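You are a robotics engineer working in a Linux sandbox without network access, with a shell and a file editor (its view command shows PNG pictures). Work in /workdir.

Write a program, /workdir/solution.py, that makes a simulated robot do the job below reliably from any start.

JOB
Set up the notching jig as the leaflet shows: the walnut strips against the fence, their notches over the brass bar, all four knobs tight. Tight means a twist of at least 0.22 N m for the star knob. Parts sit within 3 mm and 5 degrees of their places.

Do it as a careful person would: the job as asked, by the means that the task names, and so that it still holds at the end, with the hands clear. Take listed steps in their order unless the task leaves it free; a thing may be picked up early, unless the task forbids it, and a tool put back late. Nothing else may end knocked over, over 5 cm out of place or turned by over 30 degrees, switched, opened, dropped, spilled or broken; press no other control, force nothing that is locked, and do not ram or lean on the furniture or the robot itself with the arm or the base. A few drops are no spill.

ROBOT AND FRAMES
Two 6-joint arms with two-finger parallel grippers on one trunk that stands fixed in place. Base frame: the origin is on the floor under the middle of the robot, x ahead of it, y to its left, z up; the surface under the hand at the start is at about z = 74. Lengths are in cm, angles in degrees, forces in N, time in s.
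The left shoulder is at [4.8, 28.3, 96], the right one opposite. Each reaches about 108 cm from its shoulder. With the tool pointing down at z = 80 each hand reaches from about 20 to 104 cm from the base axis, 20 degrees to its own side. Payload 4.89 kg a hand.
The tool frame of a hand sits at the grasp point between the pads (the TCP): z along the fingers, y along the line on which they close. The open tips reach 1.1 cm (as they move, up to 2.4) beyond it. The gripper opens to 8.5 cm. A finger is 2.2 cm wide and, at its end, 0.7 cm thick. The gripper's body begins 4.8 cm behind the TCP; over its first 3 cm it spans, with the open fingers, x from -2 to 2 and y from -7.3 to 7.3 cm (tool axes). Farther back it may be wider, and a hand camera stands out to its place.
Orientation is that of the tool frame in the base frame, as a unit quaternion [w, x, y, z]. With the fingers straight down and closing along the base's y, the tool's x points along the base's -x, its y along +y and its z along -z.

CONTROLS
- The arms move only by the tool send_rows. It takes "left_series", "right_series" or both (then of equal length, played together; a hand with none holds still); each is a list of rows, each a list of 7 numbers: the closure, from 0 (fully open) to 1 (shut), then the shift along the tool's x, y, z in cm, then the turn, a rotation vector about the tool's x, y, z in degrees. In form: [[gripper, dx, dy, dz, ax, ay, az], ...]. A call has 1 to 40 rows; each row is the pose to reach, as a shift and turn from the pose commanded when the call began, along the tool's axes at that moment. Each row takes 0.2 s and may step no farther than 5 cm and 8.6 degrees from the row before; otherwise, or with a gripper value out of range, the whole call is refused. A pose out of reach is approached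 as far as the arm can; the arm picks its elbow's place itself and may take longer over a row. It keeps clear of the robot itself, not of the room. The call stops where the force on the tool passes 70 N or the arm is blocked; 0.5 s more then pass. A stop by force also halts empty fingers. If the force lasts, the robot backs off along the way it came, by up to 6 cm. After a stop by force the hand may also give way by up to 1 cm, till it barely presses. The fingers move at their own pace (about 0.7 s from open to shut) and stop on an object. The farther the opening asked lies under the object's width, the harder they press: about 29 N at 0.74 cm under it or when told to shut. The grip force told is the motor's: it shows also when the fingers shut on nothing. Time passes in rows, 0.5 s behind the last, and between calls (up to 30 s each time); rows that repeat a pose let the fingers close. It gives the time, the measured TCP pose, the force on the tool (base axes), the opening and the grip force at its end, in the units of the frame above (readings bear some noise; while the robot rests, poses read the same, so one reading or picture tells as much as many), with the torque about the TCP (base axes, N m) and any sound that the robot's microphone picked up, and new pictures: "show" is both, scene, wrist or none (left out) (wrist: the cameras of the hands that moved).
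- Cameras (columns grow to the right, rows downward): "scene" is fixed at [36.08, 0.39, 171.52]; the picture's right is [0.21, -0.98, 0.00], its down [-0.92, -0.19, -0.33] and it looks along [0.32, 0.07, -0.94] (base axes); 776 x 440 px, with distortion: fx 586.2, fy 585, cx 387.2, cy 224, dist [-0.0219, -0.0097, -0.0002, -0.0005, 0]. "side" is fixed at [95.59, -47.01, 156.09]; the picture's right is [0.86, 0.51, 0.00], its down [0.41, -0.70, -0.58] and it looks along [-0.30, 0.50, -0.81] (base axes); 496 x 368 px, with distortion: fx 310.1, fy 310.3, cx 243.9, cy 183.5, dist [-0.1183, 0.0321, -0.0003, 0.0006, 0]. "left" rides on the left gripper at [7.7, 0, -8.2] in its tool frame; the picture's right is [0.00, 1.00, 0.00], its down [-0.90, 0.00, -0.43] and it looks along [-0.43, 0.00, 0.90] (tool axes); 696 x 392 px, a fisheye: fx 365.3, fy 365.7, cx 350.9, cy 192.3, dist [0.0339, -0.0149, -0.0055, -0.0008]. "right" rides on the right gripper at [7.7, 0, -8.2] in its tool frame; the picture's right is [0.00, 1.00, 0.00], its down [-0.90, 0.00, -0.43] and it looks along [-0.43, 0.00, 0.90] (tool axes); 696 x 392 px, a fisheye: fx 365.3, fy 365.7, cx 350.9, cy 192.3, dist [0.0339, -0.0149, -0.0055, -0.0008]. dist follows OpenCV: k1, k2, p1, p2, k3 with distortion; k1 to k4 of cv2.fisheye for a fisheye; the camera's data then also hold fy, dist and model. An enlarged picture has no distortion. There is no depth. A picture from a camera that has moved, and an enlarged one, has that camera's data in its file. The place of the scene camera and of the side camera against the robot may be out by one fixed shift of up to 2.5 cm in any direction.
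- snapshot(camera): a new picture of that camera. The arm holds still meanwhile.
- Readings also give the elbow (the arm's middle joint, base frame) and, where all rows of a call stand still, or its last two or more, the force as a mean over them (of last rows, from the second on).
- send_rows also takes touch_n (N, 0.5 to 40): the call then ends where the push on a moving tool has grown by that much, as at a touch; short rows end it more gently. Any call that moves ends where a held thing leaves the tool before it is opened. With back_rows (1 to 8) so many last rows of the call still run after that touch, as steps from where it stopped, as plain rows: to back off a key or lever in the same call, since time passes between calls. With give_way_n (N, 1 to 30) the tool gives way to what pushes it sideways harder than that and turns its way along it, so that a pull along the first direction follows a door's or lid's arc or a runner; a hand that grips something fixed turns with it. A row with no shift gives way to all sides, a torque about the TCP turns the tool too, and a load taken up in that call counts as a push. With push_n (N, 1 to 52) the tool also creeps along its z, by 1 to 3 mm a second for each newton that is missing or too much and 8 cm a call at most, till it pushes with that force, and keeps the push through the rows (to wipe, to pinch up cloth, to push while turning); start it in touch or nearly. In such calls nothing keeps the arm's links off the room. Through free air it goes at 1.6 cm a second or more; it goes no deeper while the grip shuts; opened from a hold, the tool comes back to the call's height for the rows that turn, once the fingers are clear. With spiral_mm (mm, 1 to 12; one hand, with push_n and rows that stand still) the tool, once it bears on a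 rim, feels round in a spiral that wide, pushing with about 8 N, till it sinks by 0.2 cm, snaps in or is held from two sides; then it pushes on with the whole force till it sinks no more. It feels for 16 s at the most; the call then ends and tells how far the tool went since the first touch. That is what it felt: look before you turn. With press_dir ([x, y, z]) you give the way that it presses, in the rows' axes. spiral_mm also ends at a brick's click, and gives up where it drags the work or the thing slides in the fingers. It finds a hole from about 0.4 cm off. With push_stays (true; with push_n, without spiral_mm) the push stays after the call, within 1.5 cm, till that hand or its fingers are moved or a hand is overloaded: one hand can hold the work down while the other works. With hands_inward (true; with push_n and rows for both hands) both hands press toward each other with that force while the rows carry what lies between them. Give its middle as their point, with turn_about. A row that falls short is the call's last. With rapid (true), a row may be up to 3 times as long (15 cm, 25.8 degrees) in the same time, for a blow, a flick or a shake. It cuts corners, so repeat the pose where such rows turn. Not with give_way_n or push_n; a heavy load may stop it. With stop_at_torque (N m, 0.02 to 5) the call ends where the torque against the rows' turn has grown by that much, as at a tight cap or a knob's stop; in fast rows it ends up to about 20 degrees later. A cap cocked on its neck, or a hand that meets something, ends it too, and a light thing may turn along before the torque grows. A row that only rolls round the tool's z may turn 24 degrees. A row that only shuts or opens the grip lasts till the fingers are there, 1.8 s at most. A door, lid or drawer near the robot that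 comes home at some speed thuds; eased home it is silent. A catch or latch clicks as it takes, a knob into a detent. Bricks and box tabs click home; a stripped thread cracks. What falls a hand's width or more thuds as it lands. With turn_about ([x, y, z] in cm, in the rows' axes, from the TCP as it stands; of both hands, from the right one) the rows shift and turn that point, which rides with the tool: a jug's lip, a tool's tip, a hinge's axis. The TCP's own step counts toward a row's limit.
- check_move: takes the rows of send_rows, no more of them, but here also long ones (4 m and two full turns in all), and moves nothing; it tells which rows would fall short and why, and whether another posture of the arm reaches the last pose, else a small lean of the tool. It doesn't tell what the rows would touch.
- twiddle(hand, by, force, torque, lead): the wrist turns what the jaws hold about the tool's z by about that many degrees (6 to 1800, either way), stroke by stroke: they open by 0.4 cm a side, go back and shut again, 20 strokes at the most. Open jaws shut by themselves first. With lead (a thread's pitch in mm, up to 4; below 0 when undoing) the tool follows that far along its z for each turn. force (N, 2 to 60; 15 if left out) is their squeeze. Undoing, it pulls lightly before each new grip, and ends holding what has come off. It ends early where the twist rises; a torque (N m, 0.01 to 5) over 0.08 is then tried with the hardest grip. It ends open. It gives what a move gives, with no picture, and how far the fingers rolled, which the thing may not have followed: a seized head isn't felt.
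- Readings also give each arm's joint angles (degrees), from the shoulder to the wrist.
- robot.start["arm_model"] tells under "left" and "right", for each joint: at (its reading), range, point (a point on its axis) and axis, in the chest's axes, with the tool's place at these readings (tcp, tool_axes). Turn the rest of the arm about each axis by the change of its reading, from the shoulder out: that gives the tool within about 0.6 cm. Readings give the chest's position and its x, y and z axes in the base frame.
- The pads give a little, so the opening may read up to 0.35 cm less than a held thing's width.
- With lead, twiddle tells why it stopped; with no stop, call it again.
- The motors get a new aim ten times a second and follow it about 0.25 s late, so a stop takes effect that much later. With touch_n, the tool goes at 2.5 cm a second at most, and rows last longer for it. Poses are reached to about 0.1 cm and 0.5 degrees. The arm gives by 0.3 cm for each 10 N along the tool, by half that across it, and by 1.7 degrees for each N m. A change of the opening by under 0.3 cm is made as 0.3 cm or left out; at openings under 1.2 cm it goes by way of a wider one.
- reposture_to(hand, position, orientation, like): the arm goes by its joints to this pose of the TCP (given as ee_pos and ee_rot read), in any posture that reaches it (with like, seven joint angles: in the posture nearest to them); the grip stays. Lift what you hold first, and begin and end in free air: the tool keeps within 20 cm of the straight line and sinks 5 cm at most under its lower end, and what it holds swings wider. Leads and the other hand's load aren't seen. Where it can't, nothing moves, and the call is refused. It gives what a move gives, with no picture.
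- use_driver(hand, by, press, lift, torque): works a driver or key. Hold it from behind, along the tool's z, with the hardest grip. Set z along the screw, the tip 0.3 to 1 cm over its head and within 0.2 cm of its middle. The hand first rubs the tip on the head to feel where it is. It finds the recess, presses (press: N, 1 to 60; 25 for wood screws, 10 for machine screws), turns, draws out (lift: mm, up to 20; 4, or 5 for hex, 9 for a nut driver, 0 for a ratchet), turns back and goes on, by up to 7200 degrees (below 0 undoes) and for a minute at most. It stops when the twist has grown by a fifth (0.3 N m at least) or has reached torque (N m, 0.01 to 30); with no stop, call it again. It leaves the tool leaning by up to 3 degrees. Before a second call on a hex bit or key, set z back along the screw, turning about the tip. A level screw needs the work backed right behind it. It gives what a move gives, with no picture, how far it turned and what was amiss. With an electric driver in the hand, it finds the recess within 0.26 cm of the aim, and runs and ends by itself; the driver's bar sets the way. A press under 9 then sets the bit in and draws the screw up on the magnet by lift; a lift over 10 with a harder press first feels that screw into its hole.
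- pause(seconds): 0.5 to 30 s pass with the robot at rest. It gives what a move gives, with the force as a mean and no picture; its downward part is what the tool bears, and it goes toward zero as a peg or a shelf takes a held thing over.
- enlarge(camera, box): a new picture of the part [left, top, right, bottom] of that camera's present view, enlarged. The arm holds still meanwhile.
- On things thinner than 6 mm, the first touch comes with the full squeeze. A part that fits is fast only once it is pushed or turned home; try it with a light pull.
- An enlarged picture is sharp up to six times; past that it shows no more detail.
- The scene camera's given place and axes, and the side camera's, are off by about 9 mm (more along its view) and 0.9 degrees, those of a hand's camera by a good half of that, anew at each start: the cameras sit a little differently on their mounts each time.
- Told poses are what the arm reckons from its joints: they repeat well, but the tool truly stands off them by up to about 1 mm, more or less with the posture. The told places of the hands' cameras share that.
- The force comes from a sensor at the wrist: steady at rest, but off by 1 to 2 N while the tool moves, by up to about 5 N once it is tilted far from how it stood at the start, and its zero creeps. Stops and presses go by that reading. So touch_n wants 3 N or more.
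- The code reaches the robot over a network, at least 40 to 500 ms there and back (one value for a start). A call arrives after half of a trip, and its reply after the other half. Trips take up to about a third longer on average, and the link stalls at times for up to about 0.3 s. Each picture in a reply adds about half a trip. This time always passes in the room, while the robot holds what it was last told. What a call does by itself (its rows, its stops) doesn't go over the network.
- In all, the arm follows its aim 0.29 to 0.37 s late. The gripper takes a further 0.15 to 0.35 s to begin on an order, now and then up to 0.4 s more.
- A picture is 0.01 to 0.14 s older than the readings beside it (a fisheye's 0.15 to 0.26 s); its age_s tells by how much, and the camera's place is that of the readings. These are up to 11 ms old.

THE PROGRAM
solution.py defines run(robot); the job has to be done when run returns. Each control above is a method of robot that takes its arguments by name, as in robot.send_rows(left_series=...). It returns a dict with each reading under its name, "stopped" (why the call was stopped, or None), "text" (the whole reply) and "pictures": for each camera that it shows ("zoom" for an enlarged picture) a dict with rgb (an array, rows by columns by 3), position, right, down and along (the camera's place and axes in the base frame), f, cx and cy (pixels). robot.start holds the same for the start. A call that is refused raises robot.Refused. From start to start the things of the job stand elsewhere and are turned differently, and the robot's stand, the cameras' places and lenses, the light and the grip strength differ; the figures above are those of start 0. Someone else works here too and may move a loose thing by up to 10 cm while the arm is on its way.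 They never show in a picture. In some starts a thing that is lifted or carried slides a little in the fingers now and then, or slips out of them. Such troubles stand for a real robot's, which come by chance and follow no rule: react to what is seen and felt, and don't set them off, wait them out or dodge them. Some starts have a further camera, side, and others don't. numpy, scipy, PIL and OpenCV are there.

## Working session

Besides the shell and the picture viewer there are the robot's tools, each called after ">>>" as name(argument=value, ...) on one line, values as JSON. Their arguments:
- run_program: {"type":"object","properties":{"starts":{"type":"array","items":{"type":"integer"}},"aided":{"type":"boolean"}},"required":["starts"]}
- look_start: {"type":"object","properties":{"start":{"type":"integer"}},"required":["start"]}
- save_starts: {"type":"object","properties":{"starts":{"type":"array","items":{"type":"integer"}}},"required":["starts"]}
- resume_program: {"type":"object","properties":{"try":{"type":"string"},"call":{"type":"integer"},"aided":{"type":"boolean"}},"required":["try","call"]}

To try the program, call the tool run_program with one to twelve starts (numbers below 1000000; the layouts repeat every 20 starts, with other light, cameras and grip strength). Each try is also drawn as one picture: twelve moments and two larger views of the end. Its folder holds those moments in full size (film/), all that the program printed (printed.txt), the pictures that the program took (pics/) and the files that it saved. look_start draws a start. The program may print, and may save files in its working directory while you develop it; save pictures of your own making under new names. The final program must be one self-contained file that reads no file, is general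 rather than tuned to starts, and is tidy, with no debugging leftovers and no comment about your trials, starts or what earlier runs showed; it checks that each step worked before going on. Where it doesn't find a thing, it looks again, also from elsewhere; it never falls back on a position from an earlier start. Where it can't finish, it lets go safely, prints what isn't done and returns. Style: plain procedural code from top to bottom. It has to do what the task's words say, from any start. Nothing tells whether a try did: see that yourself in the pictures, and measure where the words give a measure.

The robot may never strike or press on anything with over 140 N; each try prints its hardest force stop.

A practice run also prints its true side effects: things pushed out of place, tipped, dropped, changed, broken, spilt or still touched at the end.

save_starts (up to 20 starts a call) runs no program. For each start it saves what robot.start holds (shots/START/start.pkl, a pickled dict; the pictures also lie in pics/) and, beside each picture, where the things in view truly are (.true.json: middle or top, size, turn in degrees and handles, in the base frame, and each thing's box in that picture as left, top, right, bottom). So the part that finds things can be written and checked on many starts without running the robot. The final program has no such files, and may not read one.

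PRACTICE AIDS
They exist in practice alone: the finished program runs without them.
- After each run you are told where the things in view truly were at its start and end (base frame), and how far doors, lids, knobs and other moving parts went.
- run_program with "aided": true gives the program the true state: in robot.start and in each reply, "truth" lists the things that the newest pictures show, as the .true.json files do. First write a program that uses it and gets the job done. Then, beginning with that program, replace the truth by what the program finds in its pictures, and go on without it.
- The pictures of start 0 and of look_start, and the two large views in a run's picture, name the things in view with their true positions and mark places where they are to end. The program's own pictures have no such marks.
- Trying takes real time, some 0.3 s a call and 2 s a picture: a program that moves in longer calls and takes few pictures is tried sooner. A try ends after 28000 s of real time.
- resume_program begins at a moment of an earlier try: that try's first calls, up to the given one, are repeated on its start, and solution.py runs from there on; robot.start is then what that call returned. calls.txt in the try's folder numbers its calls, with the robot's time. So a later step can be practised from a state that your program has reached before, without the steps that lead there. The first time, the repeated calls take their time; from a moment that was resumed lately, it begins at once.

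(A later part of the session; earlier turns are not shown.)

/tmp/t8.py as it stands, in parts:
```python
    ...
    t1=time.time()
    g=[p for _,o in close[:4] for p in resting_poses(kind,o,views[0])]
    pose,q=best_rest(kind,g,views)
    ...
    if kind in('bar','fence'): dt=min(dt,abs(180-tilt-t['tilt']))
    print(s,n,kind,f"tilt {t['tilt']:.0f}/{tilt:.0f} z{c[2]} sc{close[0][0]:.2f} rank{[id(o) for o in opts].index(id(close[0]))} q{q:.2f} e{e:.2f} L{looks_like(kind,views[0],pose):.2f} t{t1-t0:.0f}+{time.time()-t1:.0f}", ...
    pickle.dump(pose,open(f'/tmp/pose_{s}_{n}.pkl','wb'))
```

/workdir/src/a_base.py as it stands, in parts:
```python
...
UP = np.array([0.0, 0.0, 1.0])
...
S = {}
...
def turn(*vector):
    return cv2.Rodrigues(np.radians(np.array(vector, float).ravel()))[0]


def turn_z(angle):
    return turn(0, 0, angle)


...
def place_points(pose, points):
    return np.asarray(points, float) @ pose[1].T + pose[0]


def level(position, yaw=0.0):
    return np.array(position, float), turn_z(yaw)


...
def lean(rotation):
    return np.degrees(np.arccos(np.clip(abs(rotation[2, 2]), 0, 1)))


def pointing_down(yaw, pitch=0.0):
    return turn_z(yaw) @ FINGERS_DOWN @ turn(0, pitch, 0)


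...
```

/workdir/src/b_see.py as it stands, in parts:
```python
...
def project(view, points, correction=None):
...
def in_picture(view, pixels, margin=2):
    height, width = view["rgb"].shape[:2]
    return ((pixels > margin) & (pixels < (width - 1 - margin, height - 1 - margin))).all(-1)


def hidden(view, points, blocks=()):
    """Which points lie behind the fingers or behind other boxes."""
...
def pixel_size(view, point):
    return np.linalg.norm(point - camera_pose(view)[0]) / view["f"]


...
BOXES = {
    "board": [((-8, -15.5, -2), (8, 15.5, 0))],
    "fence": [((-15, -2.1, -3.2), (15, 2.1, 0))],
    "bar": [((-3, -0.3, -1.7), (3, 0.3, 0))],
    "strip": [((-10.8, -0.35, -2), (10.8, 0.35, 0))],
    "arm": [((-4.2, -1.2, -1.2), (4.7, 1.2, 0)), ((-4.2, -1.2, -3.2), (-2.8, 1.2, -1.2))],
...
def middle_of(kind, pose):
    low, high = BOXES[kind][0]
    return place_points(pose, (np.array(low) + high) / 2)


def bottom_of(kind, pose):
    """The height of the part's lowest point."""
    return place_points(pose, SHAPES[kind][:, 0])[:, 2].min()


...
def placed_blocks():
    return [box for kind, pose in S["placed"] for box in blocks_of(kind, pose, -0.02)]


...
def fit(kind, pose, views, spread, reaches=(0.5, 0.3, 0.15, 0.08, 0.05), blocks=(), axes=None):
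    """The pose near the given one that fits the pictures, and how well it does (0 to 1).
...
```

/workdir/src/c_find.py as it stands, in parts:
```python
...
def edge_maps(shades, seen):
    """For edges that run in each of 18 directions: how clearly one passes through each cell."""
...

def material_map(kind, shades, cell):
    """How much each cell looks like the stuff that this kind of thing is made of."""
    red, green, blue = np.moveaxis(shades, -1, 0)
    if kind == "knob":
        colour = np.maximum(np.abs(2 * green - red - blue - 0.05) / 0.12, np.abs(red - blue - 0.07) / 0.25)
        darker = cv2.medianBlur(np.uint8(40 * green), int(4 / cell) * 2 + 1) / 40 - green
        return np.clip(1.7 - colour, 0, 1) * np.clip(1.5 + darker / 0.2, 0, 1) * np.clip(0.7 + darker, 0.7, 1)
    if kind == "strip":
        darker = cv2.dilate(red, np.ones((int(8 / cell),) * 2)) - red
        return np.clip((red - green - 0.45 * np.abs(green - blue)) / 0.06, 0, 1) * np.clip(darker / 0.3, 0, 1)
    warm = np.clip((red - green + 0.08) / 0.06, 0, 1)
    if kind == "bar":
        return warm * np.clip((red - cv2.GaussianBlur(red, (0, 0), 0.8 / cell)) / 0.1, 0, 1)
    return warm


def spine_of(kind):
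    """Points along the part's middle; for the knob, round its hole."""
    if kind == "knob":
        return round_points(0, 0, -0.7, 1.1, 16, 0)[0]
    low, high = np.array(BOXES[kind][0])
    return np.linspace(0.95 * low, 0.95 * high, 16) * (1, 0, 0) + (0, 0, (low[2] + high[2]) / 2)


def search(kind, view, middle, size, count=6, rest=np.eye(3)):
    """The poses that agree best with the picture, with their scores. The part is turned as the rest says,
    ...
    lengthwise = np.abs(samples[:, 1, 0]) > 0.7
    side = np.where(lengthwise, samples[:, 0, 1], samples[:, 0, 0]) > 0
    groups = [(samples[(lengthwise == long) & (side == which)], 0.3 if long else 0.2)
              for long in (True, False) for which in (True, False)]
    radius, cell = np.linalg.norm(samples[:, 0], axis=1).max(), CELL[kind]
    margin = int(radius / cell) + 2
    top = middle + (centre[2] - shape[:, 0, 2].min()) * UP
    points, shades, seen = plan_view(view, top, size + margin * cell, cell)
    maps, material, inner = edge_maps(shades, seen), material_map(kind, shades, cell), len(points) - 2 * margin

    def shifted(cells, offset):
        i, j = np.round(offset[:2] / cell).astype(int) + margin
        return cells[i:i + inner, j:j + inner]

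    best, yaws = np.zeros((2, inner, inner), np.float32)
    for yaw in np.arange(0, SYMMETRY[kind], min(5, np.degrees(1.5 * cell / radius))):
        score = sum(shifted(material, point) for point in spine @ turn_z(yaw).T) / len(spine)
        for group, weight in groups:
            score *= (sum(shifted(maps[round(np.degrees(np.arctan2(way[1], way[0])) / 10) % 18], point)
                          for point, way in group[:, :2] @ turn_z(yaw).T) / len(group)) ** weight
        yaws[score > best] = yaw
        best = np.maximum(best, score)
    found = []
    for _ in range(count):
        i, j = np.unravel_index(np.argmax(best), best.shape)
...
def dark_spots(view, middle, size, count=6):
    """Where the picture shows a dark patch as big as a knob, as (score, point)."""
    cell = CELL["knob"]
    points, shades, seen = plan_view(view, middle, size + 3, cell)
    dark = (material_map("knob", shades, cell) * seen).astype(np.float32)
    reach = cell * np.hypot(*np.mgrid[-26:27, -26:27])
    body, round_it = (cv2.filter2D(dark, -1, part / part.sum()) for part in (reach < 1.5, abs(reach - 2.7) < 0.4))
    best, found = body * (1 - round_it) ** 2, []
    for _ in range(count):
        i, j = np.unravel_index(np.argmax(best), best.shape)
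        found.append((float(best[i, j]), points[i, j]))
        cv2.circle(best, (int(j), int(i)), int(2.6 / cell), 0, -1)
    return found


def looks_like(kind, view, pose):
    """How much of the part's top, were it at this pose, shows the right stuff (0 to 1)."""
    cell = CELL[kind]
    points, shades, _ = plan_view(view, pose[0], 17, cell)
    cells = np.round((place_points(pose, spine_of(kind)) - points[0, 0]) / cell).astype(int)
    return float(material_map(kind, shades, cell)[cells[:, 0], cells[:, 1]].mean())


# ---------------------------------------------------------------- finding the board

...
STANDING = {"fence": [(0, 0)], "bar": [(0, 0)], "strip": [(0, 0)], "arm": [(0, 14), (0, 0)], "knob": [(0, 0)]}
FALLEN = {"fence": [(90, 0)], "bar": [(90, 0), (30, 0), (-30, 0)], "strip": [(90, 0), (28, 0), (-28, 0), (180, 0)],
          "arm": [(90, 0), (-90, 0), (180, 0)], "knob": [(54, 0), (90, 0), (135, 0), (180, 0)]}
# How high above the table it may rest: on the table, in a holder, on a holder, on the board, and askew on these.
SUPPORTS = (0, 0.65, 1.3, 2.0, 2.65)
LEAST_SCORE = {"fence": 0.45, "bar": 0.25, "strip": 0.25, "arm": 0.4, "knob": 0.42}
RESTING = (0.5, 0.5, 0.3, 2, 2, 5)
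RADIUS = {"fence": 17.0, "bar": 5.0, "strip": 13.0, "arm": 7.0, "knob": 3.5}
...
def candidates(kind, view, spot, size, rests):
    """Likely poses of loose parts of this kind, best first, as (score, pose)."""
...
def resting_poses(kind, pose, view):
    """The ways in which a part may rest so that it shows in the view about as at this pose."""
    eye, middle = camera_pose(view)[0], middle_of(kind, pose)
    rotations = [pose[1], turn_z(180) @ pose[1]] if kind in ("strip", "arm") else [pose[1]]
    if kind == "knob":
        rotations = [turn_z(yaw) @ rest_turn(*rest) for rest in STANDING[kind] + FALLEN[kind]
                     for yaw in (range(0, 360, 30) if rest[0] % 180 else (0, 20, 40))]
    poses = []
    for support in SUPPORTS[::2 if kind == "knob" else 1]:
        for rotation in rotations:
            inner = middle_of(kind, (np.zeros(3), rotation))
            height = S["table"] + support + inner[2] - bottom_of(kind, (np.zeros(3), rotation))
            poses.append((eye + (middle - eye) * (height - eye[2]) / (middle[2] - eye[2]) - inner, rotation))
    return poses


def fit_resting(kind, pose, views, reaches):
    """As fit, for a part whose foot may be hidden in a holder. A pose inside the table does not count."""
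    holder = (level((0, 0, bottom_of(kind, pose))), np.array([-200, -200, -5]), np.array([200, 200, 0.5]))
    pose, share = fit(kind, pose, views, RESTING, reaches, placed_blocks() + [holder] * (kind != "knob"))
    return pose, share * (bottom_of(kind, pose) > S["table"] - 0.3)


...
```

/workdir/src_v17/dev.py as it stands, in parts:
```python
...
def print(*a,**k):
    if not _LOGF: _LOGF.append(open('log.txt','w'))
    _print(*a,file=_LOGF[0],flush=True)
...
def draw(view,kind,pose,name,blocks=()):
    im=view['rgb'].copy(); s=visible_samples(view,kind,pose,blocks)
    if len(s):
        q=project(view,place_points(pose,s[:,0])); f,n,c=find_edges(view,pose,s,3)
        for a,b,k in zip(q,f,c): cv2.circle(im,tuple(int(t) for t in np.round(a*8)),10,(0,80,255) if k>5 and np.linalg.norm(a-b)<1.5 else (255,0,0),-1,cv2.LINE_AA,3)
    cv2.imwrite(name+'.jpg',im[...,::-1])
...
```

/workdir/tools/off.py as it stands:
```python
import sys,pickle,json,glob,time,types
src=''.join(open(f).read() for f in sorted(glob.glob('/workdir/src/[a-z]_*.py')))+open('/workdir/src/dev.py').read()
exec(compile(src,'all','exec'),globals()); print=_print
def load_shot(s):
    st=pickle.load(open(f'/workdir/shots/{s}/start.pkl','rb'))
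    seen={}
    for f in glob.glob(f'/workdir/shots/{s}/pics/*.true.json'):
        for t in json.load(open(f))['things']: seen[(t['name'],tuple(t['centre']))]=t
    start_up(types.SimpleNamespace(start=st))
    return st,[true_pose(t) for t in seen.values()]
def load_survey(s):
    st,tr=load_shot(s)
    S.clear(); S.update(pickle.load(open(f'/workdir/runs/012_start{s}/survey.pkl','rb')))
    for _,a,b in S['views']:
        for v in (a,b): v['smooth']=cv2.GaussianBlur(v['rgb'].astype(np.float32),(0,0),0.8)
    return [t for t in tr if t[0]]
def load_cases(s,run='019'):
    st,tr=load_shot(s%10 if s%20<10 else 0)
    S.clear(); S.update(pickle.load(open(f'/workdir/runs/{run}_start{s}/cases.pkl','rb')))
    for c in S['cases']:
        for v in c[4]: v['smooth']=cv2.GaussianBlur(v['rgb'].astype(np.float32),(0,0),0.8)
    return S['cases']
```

```bash
cd /workdir; python3 - <<'E'
p='src/c_find.py'; s=open(p).read()
i=s.index('def material_map'); j=s.index('def spine_of')
s=s[:i]+'''def ramp(values, low, high):
    return np.clip((values - low) / (high - low), 0, 1)


def material(kind, shades):
    """How much each colour looks like the stuff that this kind of thing is made of."""
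    red, green, blue = np.moveaxis(shades, -1, 0)
    if kind == "knob":
        return ramp(np.maximum(np.abs(2 * green - red - blue - 0.05) / 0.12, np.abs(red - blue - 0.07) / 0.25), 1.7, 0.7)
    if kind == "strip":
        return ramp(red - green, 0.02, 0.08) * ramp(red + blue - 2 * green, -0.14, -0.06)
    warm = ramp(red - green, -0.08, -0.02)
    return warm * ramp(green - blue, 0.42, 0.58) if kind == "bar" else warm


'''+s[j:]
s=s.replace("maps, material, inner = edge_maps(shades, seen), material_map(kind, shades, cell), len(points) - 2 * margin","maps, stuff, inner = edge_maps(shades, seen), material(kind, shades), len(points) - 2 * margin")
s=s.replace("shifted(material, point)","shifted(stuff, point)")
s=s.replace('''    dark = (material_map("knob", shades, cell) * seen).astype(np.float32)
''','''    darker = cv2.medianBlur(np.uint8(40 * shades[..., 1]), int(4 / cell) * 2 + 1) / 40 - shades[..., 1]
    dark = np.float32(seen * material("knob", shades) * ramp(darker, -0.3, -0.1) * np.clip(0.7 + darker, 0.7, 1))
''')
i=s.index('def looks_like'); j=s.index('# ---------------------------------------------------------------- finding the board')
s=s[:i]+'''def looks_like(kind, views, pose, blocks=()):
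    """How much of the part, were it at this pose, shows the right stuff in the worst of the pictures (0 to 1)."""
    low, high = np.array(BOXES[kind][0]) + np.array([[0.15], [-0.15]])
    inside = np.stack(np.meshgrid(*map(np.linspace, low, high, (12, 2, 4))), -1).reshape(-1, 3)
    points = place_points(pose, spine_of(kind) if kind == "knob" else inside)
    if kind == "bar":
        points = points[points[:, 2] > points[:, 2].max() - 0.15] + 0.15 * UP
    shares = []
    for view in views:
        pixels = project(view, points)
        columns, rows = np.round(pixels[in_picture(view, pixels) & ~hidden(view, points, blocks)]).astype(int).T
        shares += [material(kind, np.log(view["smooth"][rows, columns] + 15)).mean()] if len(rows) else []
    return min(shares, default=0.0)


'''+s[j:]
s=s.replace('''    low, high = np.array(BOXES[kind][0])
    return np.linspace(0.95 * low''','''    low, high = np.array(BOXES[kind][0])
    return np.linspace(0.95 * low''')
i=s.index('def fit_resting')
s=s[:i]+'''def fit_resting(kind, pose, views, reaches=(0.15, 0.08, 0.05)):
    """As fit, for a loose part: its foot may be hidden in a holder, and it must look like one and not be in the table."""
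    holder = (level((0, 0, bottom_of(kind, pose))), np.array([-200, -200, -5]), np.array([200, 200, 0.55]))
    blocks = placed_blocks() + [holder] * (kind != "knob")
    pose, share = fit(kind, pose, views, RESTING, reaches, blocks)
    return pose, share * looks_like(kind, views, pose, blocks) * (bottom_of(kind, pose) > S["table"] - 0.3)


def best_rest(kind, guesses, views):
    """The pose that fits the pictures best, from any of the guesses or near the best of them, and how well it does."""
    def merit(result):
        return result[1] - 0.03 * (result[0][1][2, 2] < 0.95)

    best = guesses[0], 0.0
    for _ in range(3):
        rough = sorted((fit_resting(kind, guess, views, (0.5, 0.3, 0.15)) for guess in guesses), key=merit)
        best = max([best] + [fit_resting(kind, pose, views) for pose, _ in rough[-6:]], key=merit)
        position, rotation = best[0]
        along = rotation[:, 0]
        guesses = [(position + x * along + y * np.cross(UP, along) + z * UP, rotation)
                   for x in (-1.2, 0, 1.2) for y in (-0.6, 0, 0.6) for z in (-0.6, 0, 0.6)]
    return best
'''
open(p,'w').write(s)
E
sed -i 's/L{looks_like(kind,views\[0\],pose):.2f}/L{looks_like(kind,views,pose):.2f}/; s/close\[:4\]/close[:5]/' /tmp/t8.py
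cat > /tmp/r8.sh <<'E'
cd /workdir; printf "21\n24\n26\n27\n29\n" | OMP_NUM_THREADS=1 xargs -P2 -I{} sh -c "python3 /tmp/t8.py {} $1 > /tmp/o{}.txt 2>&1"
python3 - <<'F'
import glob,re,collections
L=[l.strip() for f in sorted(glob.glob('/tmp/o2?.txt')) for l in open(f)]
D=collections.defaultdict(list)
for l in L:
    m=re.search(r' (\w+) tilt .* sc([\d.]+) .* q([\d.]+) e([\d.]+)',l)
    if m and 'BAD' not in l: D[m.group(1)].append((float(m.group(2)),float(m.group(3)),float(m.group(4))))
    if not m or 'BAD' in l or float(m.group(3))<0.65: print(l)
for k,v in D.items(): print(k,len(v),'sc',sorted(a[0] for a in v)[:4],'q',sorted(a[1] for a in v)[:5],'e',sorted(a[2] for a in v)[-3:])
F
E
time sh /tmp/r8.sh bar,strip,knob,arm
```

```text
21 4 bar tilt 90/91 z74.3 sc0.46 rank0 q0.38 e0.09 L0.52 t1+1
21 14 strip tilt 0/1 z75.7 sc0.64 rank0 q0.44 e1.03 L0.49 t2+1 BAD
26 3 bar tilt 0/2 z74.8 sc0.34 rank2 q0.59 e0.17 L0.76 t1+1
26 4 bar tilt 90/98 z74.3 sc0.55 rank0 q0.72 e0.10 L0.73 t1+1 BAD
26 7 strip tilt 90/0 z75.5 sc0.71 rank2 q0.89 e1.44 L0.96 t3+1 BAD
26 13 strip tilt 90/0 z75.5 sc0.73 rank0 q0.88 e1.53 L0.96 t3+2 BAD
26 16 strip tilt 90/14 z75.5 sc0.49 rank4 q0.76 e1.44 L0.94 t3+2 BAD
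26 28 knob tilt 152/175 z75.9 sc0.66 rank0 q0.46 e0.28 L0.92 t0+4 BAD
27 3 bar tilt 0/11 z75.5 sc0.54 rank0 q0.88 e0.22 L0.97 t1+1 BAD
29 3 bar tilt 0/3 z74.8 sc0.51 rank0 q0.58 e0.16 L0.83 t1+1
29 4 bar NOT FOUND tilt 90 z 74.3 off 2.4 []
29 7 strip tilt 0/180 z76.2 sc0.48 rank8 q0.73 e0.11 L0.86 t3+1 BAD
29 13 strip tilt 28/89 z75.7 sc0.68 rank0 q0.92 e1.92 L0.97 t2+1 BAD
29 22 knob NOT FOUND tilt 90 z 75.7 off 10.9 [0.92, 0.73, 0.45]
bar 7 sc [0.34, 0.46, 0.51, 0.6] q [0.38, 0.58, 0.59, 0.67, 0.74] e [0.13, 0.16, 0.17]
strip 41 sc [0.33, 0.34, 0.37, 0.38] q [0.72, 0.72, 0.74, 0.76, 0.77] e [0.15, 0.16, 0.16]
arm 12 sc [0.6, 0.64, 0.64, 0.66] q [0.82, 0.82, 0.83, 0.84, 0.85] e [0.16, 0.17, 0.18]
knob 12 sc [0.59, 0.64, 0.65, 0.65] q [0.72, 0.73, 0.75, 0.76, 0.8] e [0.12, 0.13, 0.2]
real	2m56.304s
user	4m49.480s
sys	0m2.552s
```

```bash
cd /workdir; cat > /tmp/v9.py <<'E'
exec(open('/workdir/tools/off.py').read())
rows=[]
for a in sys.argv[1:]:
    s,n=map(int,a.split('#')); kind,hand,near,t,views=load_cases(s)[n]
    c=np.array(t['centre']); row=[]
    for v in views:
        q=project(v,c); h=int((RADIUS[kind] if kind!='strip' else 6)/pixel_size(v,c))
        im=cv2.getRectSubPix(v['rgb'],(2*h,2*h),(float(q[0]),float(q[1]))); row.append(cv2.resize(im,(230,230),interpolation=cv2.INTER_CUBIC))
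        print(a,v['smooth'][int(q[1]),int(q[0])].round(),end=' ')
    print(); rows.append(np.hstack(row))
if len(rows)%2: rows.append(rows[0]*0)
cv2.imwrite('/tmp/m.png',np.vstack([np.hstack(rows[i:i+2]) for i in range(0,len(rows),2)])[...,::-1])
E
python3 /tmp/v9.py 21#4 29#4 26#4 29#3 29#7 21#14 26#16 26#28
```

```text
21#4 [255. 236. 126.] 21#4 [232. 179.  74.] 21#4 [191. 157.  64.] 
29#4 [237. 231. 142.] 29#4 [209. 167.  69.] 29#4 [142. 119.  50.] 
26#4 [254. 240. 122.] 26#4 [255. 242. 109.] 26#4 [200. 161.  67.] 
29#3 [210. 168.  73.] 29#3 [226. 179.  76.] 29#3 [134. 116.  51.] 
29#7 [134. 101.  77.] 29#7 [73. 57. 43.] 29#7 [71. 53. 39.] 
21#14 [144. 104.  76.] 21#14 [91. 65. 47.] 21#14 [85. 60. 43.] 
26#16 [149. 111.  73.] 26#16 [96. 67. 47.] 26#16 [82. 56. 39.] 
26#28 [69. 65. 58.] 26#28 [15. 19. 12.] 26#28 [32. 30. 25.] 
```

View /tmp/m.png

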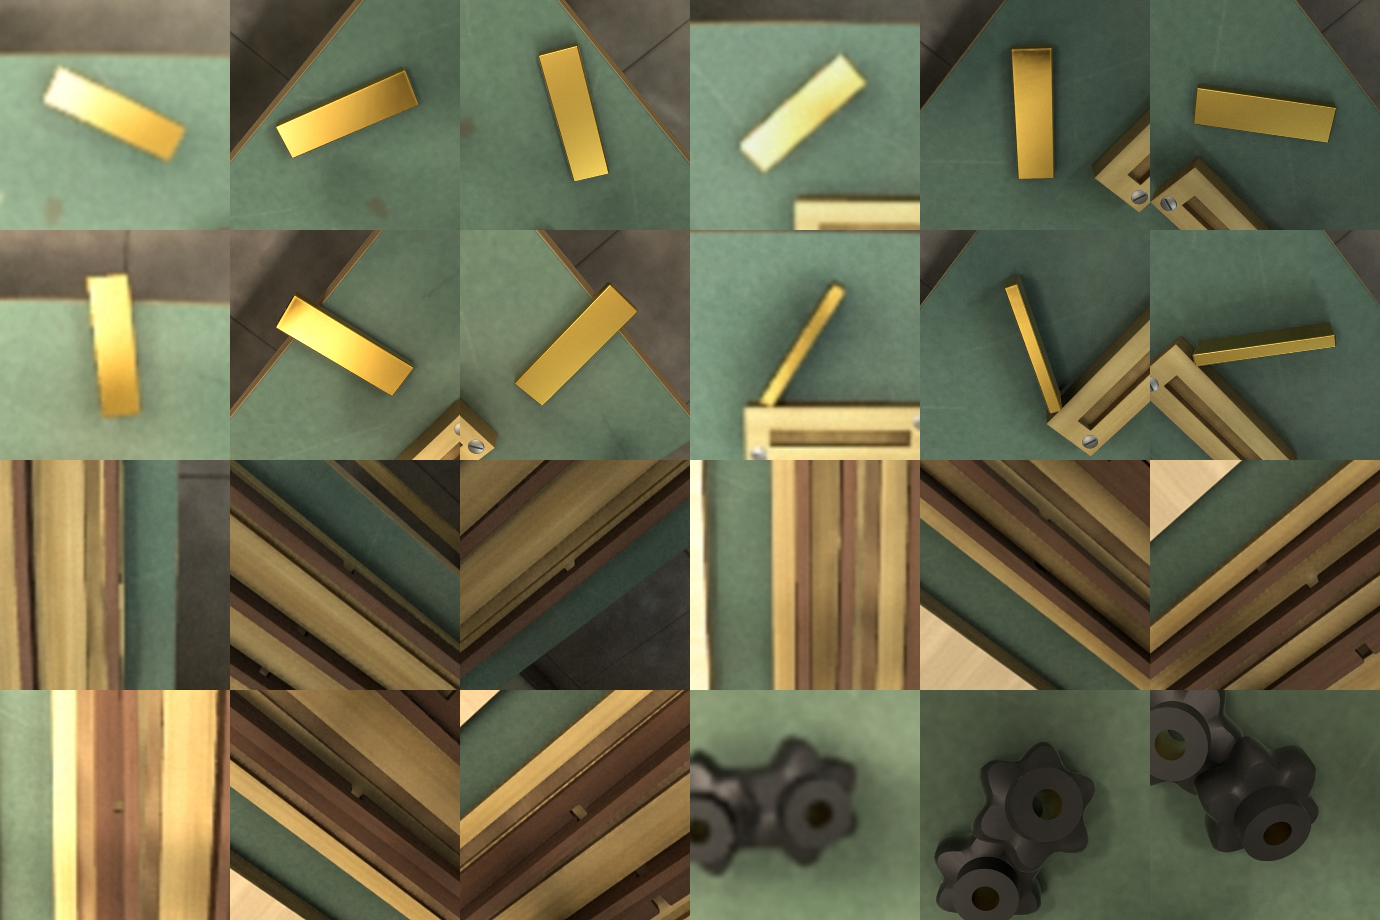

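```bash
cd /workdir; python3 - <<'E'
p='src/c_find.py'; s=open(p).read()
s=s.replace('''    return warm * ramp(green - blue, 0.42, 0.58) if kind == "bar" else warm''','''    if kind == "bar":
        return warm * np.maximum(ramp(green - blue, 0.42, 0.58), ramp(np.exp(green), 225, 245))
    return warm''')
s=s.replace("in the worst of the pictures (0 to 1)","in the pictures (0 to 1)")
s=s.replace('''    shares = []
    for view in views:
        pixels = project(view, points)
        columns, rows = np.round(pixels[in_picture(view, pixels) & ~hidden(view, points, blocks)]).astype(int).T
        shares += [material(kind, np.log(view["smooth"][rows, columns] + 15)).mean()] if len(rows) else []
    return min(shares, default=0.0)
''','''    shares = []
    for view in views:
        pixels = project(view, points)
        columns, rows = np.round(pixels[in_picture(view, pixels) & ~hidden(view, points, blocks)]).astype(int).T
        shares += list(material(kind, np.log(view["smooth"][rows, columns] + 15)))
    return np.mean(shares or 0.0)
''')
i=s.index('def best_rest')
s=s[:i]+'''def neighbours(kind, pose):
    """Poses that are easily mistaken for this one."""
    along, middle = pose[1][:, 0], middle_of(kind, pose)
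    shifts = [x * along for x in (-1.4, -0.7, 0.7, 1.4)]
    shifts += [y * np.cross(UP, along) + z * UP for y in (-1.2, -0.6, 0, 0.6, 1.2) for z in (-0.6, 0, 0.6)]
    turns = [turn(roll, 0, 0) for roll in (-90, -25, -10, 10, 25, 90, 180)]
    turns += [turn(0, -25, 0), turn(0, 25, 0), turn_z(30)] * (kind == "knob")
    return ([(pose[0] + shift, pose[1]) for shift in shifts]
            + [(middle - middle_of(kind, (np.zeros(3), pose[1] @ each)), pose[1] @ each) for each in turns])


def best_rest(kind, guesses, views):
    """The pose that fits the pictures best, from any of the guesses or near the best of them, and how well it does."""
    def merit(result):
        return result[1] - 0.03 * (result[0][1][2, 2] < 0.95)

    best = guesses[0], 0.0
    for _ in range(3):
        rough = sorted((fit_resting(kind, guess, views, (0.5, 0.3, 0.15)) for guess in guesses), key=merit)
        best = max([best] + [fit_resting(kind, pose, views) for pose, _ in rough[-6:]], key=merit)
        guesses = neighbours(kind, best[0])
    return best
'''
open(p,'w').write(s)
E
time sh /tmp/r8.sh bar,strip,knob,arm
```

```text
21 4 bar tilt 90/99 z74.3 sc0.80 rank0 q0.82 e0.14 L0.95 t1+1 BAD
21 14 strip tilt 0/11 z75.7 sc0.64 rank0 q0.70 e0.87 L0.82 t3+1 BAD
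26 3 bar tilt 0/17 z74.8 sc0.42 rank2 q0.77 e0.18 L0.99 t1+1 BAD
26 4 bar tilt 90/98 z74.3 sc0.77 rank0 q0.96 e0.10 L0.98 t1+1 BAD
26 7 strip tilt 90/0 z75.5 sc0.71 rank2 q0.91 e1.44 L0.98 t3+1 BAD
26 13 strip tilt 90/2 z75.5 sc0.73 rank0 q0.92 e1.50 L0.98 t2+1 BAD
26 16 strip tilt 90/0 z75.5 sc0.49 rank4 q0.93 e1.54 L0.99 t2+2 BAD
27 3 bar tilt 0/8 z75.5 sc0.54 rank0 q0.94 e0.19 L1.00 t1+1 BAD
29 3 bar tilt 0/15 z74.8 sc0.51 rank0 q0.88 e0.33 L0.98 t1+1 BAD
29 4 bar tilt 90/4 z74.3 sc0.73 rank0 q0.43 e1.58 L0.83 t1+1 BAD
29 13 strip tilt 28/89 z75.7 sc0.68 rank0 q0.96 e1.92 L0.99 t2+1 BAD
29 22 knob NOT FOUND tilt 90 z 75.7 off 10.9 [0.92, 0.73, 0.45]
bar 4 sc [0.6, 0.63, 0.77, 0.82] q [0.71, 0.79, 0.96, 0.97] e [0.08, 0.12, 0.12]
strip 42 sc [0.33, 0.34, 0.37, 0.38] q [0.85, 0.85, 0.85, 0.85, 0.86] e [0.16, 0.17, 0.17]
arm 12 sc [0.6, 0.64, 0.64, 0.66] q [0.82, 0.82, 0.83, 0.84, 0.85] e [0.16, 0.17, 0.18]
knob 13 sc [0.59, 0.64, 0.65, 0.65] q [0.73, 0.78, 0.81, 0.83, 0.84] e [0.13, 0.17, 0.2]
real	2m58.042s
user	4m52.101s
sys	0m2.126s
```

```bash
cd /workdir; python3 - <<'E'
p='src/c_find.py'; s=open(p).read()
s=s.replace('''    turns = [turn(roll, 0, 0) for roll in (-90, -25, -10, 10, 25, 90, 180)]
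    turns += [turn(0, -25, 0), turn(0, 25, 0), turn_z(30)] * (kind == "knob")
''','''    turns = [turn(roll - roll_of(pose), 0, 0) for roll in (-90, -29, 0, 29, 90, 180)]
    if kind == "knob":
        turns = [turn(25, 0, 0), turn(-25, 0, 0), turn(0, 25, 0), turn(0, -25, 0), turn_z(30)]
''')
s=s.replace("RESTING = (0.5, 0.5, 0.3, 2, 2, 5)","RESTING = (0.5, 0.5, 0.3, 1, 1, 5)")
open(p,'w').write(s)
p='src/a_base.py'; s=open(p).read()
s=s.replace('''def pointing_down''','''def roll_of(pose):
    """How far a part is turned about its length."""
    return np.degrees(np.arctan2(pose[1][2, 1], pose[1][2, 2]))


def pointing_down''')
open(p,'w').write(s)
E
sh /tmp/r8.sh bar; cat > /tmp/t10.py <<'E'
exec(open('/workdir/tools/off.py').read())
s,n=map(int,sys.argv[1].split('#')); kind,hand,near,t,views=load_cases(s)[n]; c=np.array(t['centre'])
opts=candidates(kind,views[0],np.array(near),13,STANDING[kind]+FALLEN[kind])
for sc,o in opts[:6]:
    print(round(sc,2),middle_of(kind,o)-c,round(roll_of(o)))
    for g in resting_poses(kind,o,views[0])[:3]:
        p,q=fit_resting(kind,g,views,(0.5,0.3,0.15)); print('    ',middle_of(kind,g)-c,middle_of(kind,p)-c,round(roll_of(p)),round(q,2),bottom_of(kind,p)-S['table'])
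E
python3 /tmp/t10.py 29#4 | head -12
```

```text
bar 10 sc [0.42, 0.51, 0.54, 0.6] q [0.68, 0.69, 0.71, 0.76, 0.76] e [0.17, 0.18, 0.18]
0.73 [-0.1  -0.1   0.29] 90
     [-0.05 -0.12 -0.06] [ 0.03 -0.06 -0.19] 91 0.45 -0.15695775073780283
     [-0.15 -0.08  0.59] [-0.05 -0.07  0.02] 90 0.0 0.07710061137706248
     [-0.25 -0.04  1.24] [-0.14 -0.05  0.3 ] 90 0.0 0.3513745227961067
0.33 [-0.6  -0.3   0.84] 0
     [-0.55 -0.33  0.49] [-0.38 -0.39 -0.64] 0 0.0 -1.1493352186628556
     [-0.64 -0.28  1.14] [-0.46 -0.16  0.82] 0 0.35 0.32584490558559764
     [-0.73 -0.23  1.79] [-0.53 -0.02  1.5 ] 0 0.38 1.0037891183098822
0.32 [-0.22 -0.08  0.87] 30
     [-0.17 -0.1   0.52] [-0.    0.01 -0.16] 30 0.0 -0.7066640575651917
     [-0.26 -0.06  1.17] [-0.27  0.06  1.18] 30 0.18 0.6598094616108483
     [-0.36 -0.02  1.82] [-0.34  0.08  1.33] 30 0.18 0.7957960737179235
```

```bash
cd /workdir; python3 - <<'E'
p='src/c_find.py'; s=open(p).read()
s=s.replace('''placed_blocks() + [holder] * (kind != "knob")''','''placed_blocks() + [holder] * (kind in ("bar", "strip") and bool(lean(pose[1]) < 45))''')
open(p,'w').write(s)
E
sh /tmp/r8.sh bar,strip,arm,fence; cat > /tmp/t6.py <<'E'
exec(open('/workdir/tools/off.py').read())
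LEAST_SCORE.update({k:0.15 for k in LEAST_SCORE})
kind=sys.argv[1]; rests=STANDING[kind] if len(sys.argv)<3 else FALLEN[kind]
res=[]
for s in range(10):
    tr=[p for k,p in load_survey(s) if k==kind]
    T={};F=[]
    for p,*vs in S['views']:
        for sc,c in candidates(kind,vs[0],p+(3,0,0),19,rests):
            d=[np.linalg.norm((c[0]-q[0])[:2]) for q in tr]; j=int(np.argmin(d))
            if d[j]<(1.5 if len(sys.argv)<3 else 3): T[j]=max(T.get(j,0),sc)
            else: F.append(sc)
    res.append(f"{s}:T{sorted(int(100*t) for t in T.values())} f{[int(100*f) for f in sorted(F)[::-1][:2]]}")
print(kind,' '.join(res).replace(', ',','))
E
printf "bar\nstrip\nknob\narm\nfence\n" | OMP_NUM_THREADS=1 xargs -P2 -I{} python3 /tmp/t6.py {}
```

```text
26 4 bar tilt 90/99 z74.3 sc0.77 rank0 q0.92 e0.14 L0.98 t1+1 BAD
26 7 strip tilt 90/0 z75.5 sc0.71 rank2 q0.91 e1.44 L0.98 t3+2 BAD
26 13 strip tilt 90/0 z75.5 sc0.73 rank0 q0.90 e1.53 L0.97 t3+1 BAD
27 4 bar tilt 90/90 z74.3 sc0.77 rank0 q0.62 e0.77 L0.89 t1+1 BAD
29 13 strip tilt 28/89 z75.7 sc0.68 rank0 q0.92 e1.93 L0.99 t3+2 BAD
fence 15 sc [0.68, 0.69, 0.7, 0.71] q [0.89, 0.91, 0.93, 0.93, 0.93] e [0.13, 0.14, 0.14]
bar 8 sc [0.42, 0.51, 0.54, 0.6] q [0.68, 0.69, 0.7, 0.71, 0.76] e [0.18, 0.2, 0.22]
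strip 44 sc [0.33, 0.34, 0.37, 0.38] q [0.68, 0.74, 0.78, 0.78, 0.79] e [0.15, 0.16, 0.16]
arm 12 sc [0.6, 0.64, 0.64, 0.66] q [0.77, 0.81, 0.83, 0.84, 0.85] e [0.16, 0.17, 0.18]
bar 0:T[67] f[36,24] 1:T[50] f[21] 2:T[61] f[30,23] 3:T[43] f[20] 4:T[54] f[33,21] 5:T[56] f[21,15] 6:T[15] f[27,17] 7:T[50] f[23,15] 8:T[64] f[] 9:T[60] f[40,19]
knob 0:T[52,67,70,70] f[43,42] 1:T[60,71,71,72] f[40,39] 2:T[67,72,75,75] f[41,39] 3:T[69,70,73,74] f[42,41] 4:T[56,68,68,69] f[39,39] 5:T[72,72,72,73] f[39,37] 6:T[62,70,72,73] f[44,42] 7:T[73,75,77,77] f[39,38] 8:T[69,73,74,75] f[40,39] 9:T[68,69,71,72] f[50,41]
strip 0:T[67,68,70,74] f[34,27] 1:T[64,69,72,77] f[28,24] 2:T[62,66,73,74] f[] 3:T[54,71,77,80] f[] 4:T[59,65,71,80] f[31,29] 5:T[61,63,68,74] f[29,27] 6:T[65,66,70,74] f[26,24] 7:T[67,70,72,76] f[16] 8:T[58,64,64,78] f[21,21] 9:T[51,69,72,75] f[]
fence 0:T[75] f[34,29] 1:T[79] f[46,41] 2:T[74] f[32,31] 3:T[76] f[28,28] 4:T[66] f[34,28] 5:T[71] f[28,27] 6:T[74] f[39,37] 7:T[75] f[34,31] 8:T[74] f[33,30] 9:T[79] f[28,28]
arm 0:T[61,69] f[55,37] 1:T[80,82] f[49,36] 2:T[67,82] f[50,39] 3:T[84,84] f[44,36] 4:T[76,77] f[56,35] 5:T[67,81] f[47,38] 6:T[77,80] f[53,35] 7:T[64,79] f[44,35] 8:T[71,84] f[44,36] 9:T[67,71] f[56,35]
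```

```bash
cd /workdir; cat > /tmp/v10.py <<'E'
exec(open('/workdir/tools/off.py').read())
rows=[]
for s in (6,3,1):
    tr=[p for k,p in load_survey(s) if k=='bar'][0]
    for p,v,_ in S['views'][:2]:
        q=project(v,tr[0]); h=int(5/pixel_size(v,tr[0]))
        im=cv2.getRectSubPix(v['rgb'],(2*h,2*h),(float(q[0]),float(q[1]))); rows.append(cv2.resize(im,(200,200),interpolation=cv2.INTER_CUBIC))
        if in_picture(v,q): print(s,v['smooth'][int(q[1]+.5),int(q[0]+.5)].round())
kind,hand,near,t,views=load_cases(27)[4]; pose=pickle.load(open('/tmp/pose_27_4.pkl','rb'))
r2=[]
for k in (1,2):
    draw(views[k],kind,pose,'/tmp/a'); r2.append(cv2.resize(cv2.imread('/tmp/a.jpg')[100:-100,100:-100,::-1],(400,400)))
cv2.imwrite('/tmp/m.png',np.hstack([np.vstack([np.hstack(rows[:3]),np.hstack(rows[3:])])]+r2)[...,::-1])
E
python3 /tmp/v10.py
```

```text
6 [226. 220. 181.]
3 [235. 207. 107.]
1 [233. 236. 212.]
```

View /tmp/m.png

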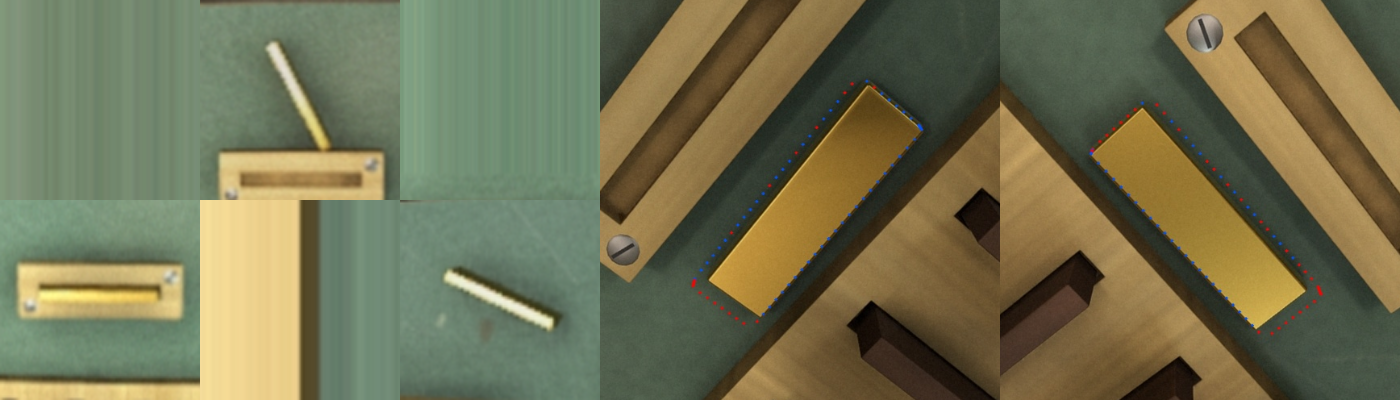

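```bash
cd /workdir; python3 - <<'E'
p='src/c_find.py'; s=open(p).read()
s=s.replace('''        return warm * np.maximum(ramp(green - blue, 0.42, 0.58), ramp(np.exp(green), 225, 245))''','''        yellow, glaring = ramp(green - blue, 0.42, 0.58), ramp(np.exp(green), 205, 235)
        return warm * (0.4 + 0.6 * np.maximum(yellow, glaring))''')
s=s.replace('S["table"] - 0.3)','S["table"] - 0.45)')
open(p,'w').write(s)
E
sh /tmp/r8.sh bar; python3 /tmp/t6.py bar;  python3 /tmp/t10.py 27#4 | head -4
```

```text
21 4 bar tilt 90/93 z74.3 sc0.81 rank0 q0.83 e0.40 L0.97 t1+1 BAD
26 4 bar tilt 90/99 z74.3 sc0.77 rank0 q0.94 e0.14 L0.99 t1+1 BAD
27 4 bar tilt 90/90 z74.3 sc0.78 rank0 q0.63 e0.77 L0.91 t1+1 BAD
bar 7 sc [0.42, 0.52, 0.54, 0.62] q [0.7, 0.72, 0.75, 0.77, 0.79] e [0.17, 0.18, 0.19]
bar 0:T[68] f[50,30] 1:T[60] f[30,30] 2:T[67] f[46,31] 3:T[43] f[28,24] 4:T[63] f[47,32] 5:T[59] f[37,33] 6:T[36] f[43,30] 7:T[50] f[31,24] 8:T[71] f[30,26] 9:T[62] f[51,30]
0.78 [-0.2   0.    0.29] 90
     [-0.11  0.   -0.06] [ 0.08 -0.12 -0.59] 89 0.0 -0.5569967704728498
     [-0.28 -0.    0.59] [ 0.   -0.06 -0.29] 89 0.74 -0.26202004567718973
     [-0.45 -0.01  1.24] [-0.3  -0.01  0.81] 90 0.62 0.857643796063627
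```

```bash
cd /workdir; python3 - <<'E'
p='src/c_find.py'; s=open(p).read()
s=s.replace('''def fit_resting(kind, pose, views, reaches=(0.15, 0.08, 0.05)):''','''def fit_resting(kind, pose, views, rough=False):''')
s=s.replace('''    pose, share = fit(kind, pose, views, RESTING, reaches, blocks)
''','''    if rough:
        pose, share = fit(kind, pose, views, (0.5, 0.5, 0.01, 0.3, 0.3, 5), (0.5, 0.3, 0.15), blocks)
    else:
        pose, share = fit(kind, pose, views, (0.3, 0.3, 0.1, 1, 1, 3), (0.15, 0.1, 0.08, 0.05), blocks)
''')
s=s.replace("RESTING = (0.5, 0.5, 0.3, 1, 1, 5)\n","")
s=s.replace("fit_resting(kind, guess, views, (0.5, 0.3, 0.15))","fit_resting(kind, guess, views, True)")
s=s.replace("SUPPORTS = (0, 0.65, 1.3, 2.0, 2.65)","SUPPORTS = (0, 0.65, 1.15, 2.0, 2.65)")
s=s.replace("for support in SUPPORTS[::2 if kind == \"knob\" else 1]:","for support in SUPPORTS:")
open(p,'w').write(s)
E
sed -i 's/(0.5,0.3,0.15))/True)/' /tmp/t10.py; time sh /tmp/r8.sh bar,strip,arm,knob,fence
```

```text
21 4 bar tilt 90/87 z74.3 sc0.81 rank0 q0.83 e0.39 L0.97 t1+1 BAD
26 7 strip tilt 90/0 z75.5 sc0.71 rank2 q0.91 e1.44 L0.98 t3+2 BAD
26 13 strip tilt 90/0 z75.5 sc0.73 rank0 q0.89 e1.52 L0.98 t3+2 BAD
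26 16 strip tilt 90/1 z75.5 sc0.49 rank4 q0.70 e0.89 L1.00 t3+2 BAD
29 13 strip tilt 28/90 z75.7 sc0.68 rank0 q0.91 e1.93 L0.99 t3+2 BAD
29 22 knob NOT FOUND tilt 90 z 75.7 off 10.9 [0.92, 0.73, 0.45]
fence 15 sc [0.68, 0.69, 0.7, 0.71] q [0.89, 0.91, 0.93, 0.93, 0.93] e [0.13, 0.14, 0.14]
bar 9 sc [0.42, 0.52, 0.54, 0.62] q [0.67, 0.69, 0.72, 0.76, 0.78] e [0.17, 0.18, 0.28]
strip 43 sc [0.33, 0.34, 0.37, 0.38] q [0.74, 0.78, 0.78, 0.78, 0.79] e [0.15, 0.15, 0.27]
arm 12 sc [0.6, 0.64, 0.64, 0.66] q [0.77, 0.81, 0.83, 0.84, 0.85] e [0.16, 0.17, 0.18]
knob 13 sc [0.59, 0.64, 0.65, 0.65] q [0.74, 0.78, 0.81, 0.82, 0.84] e [0.12, 0.17, 0.19]
real	3m30.525s
user	5m57.708s
sys	0m2.391s
```

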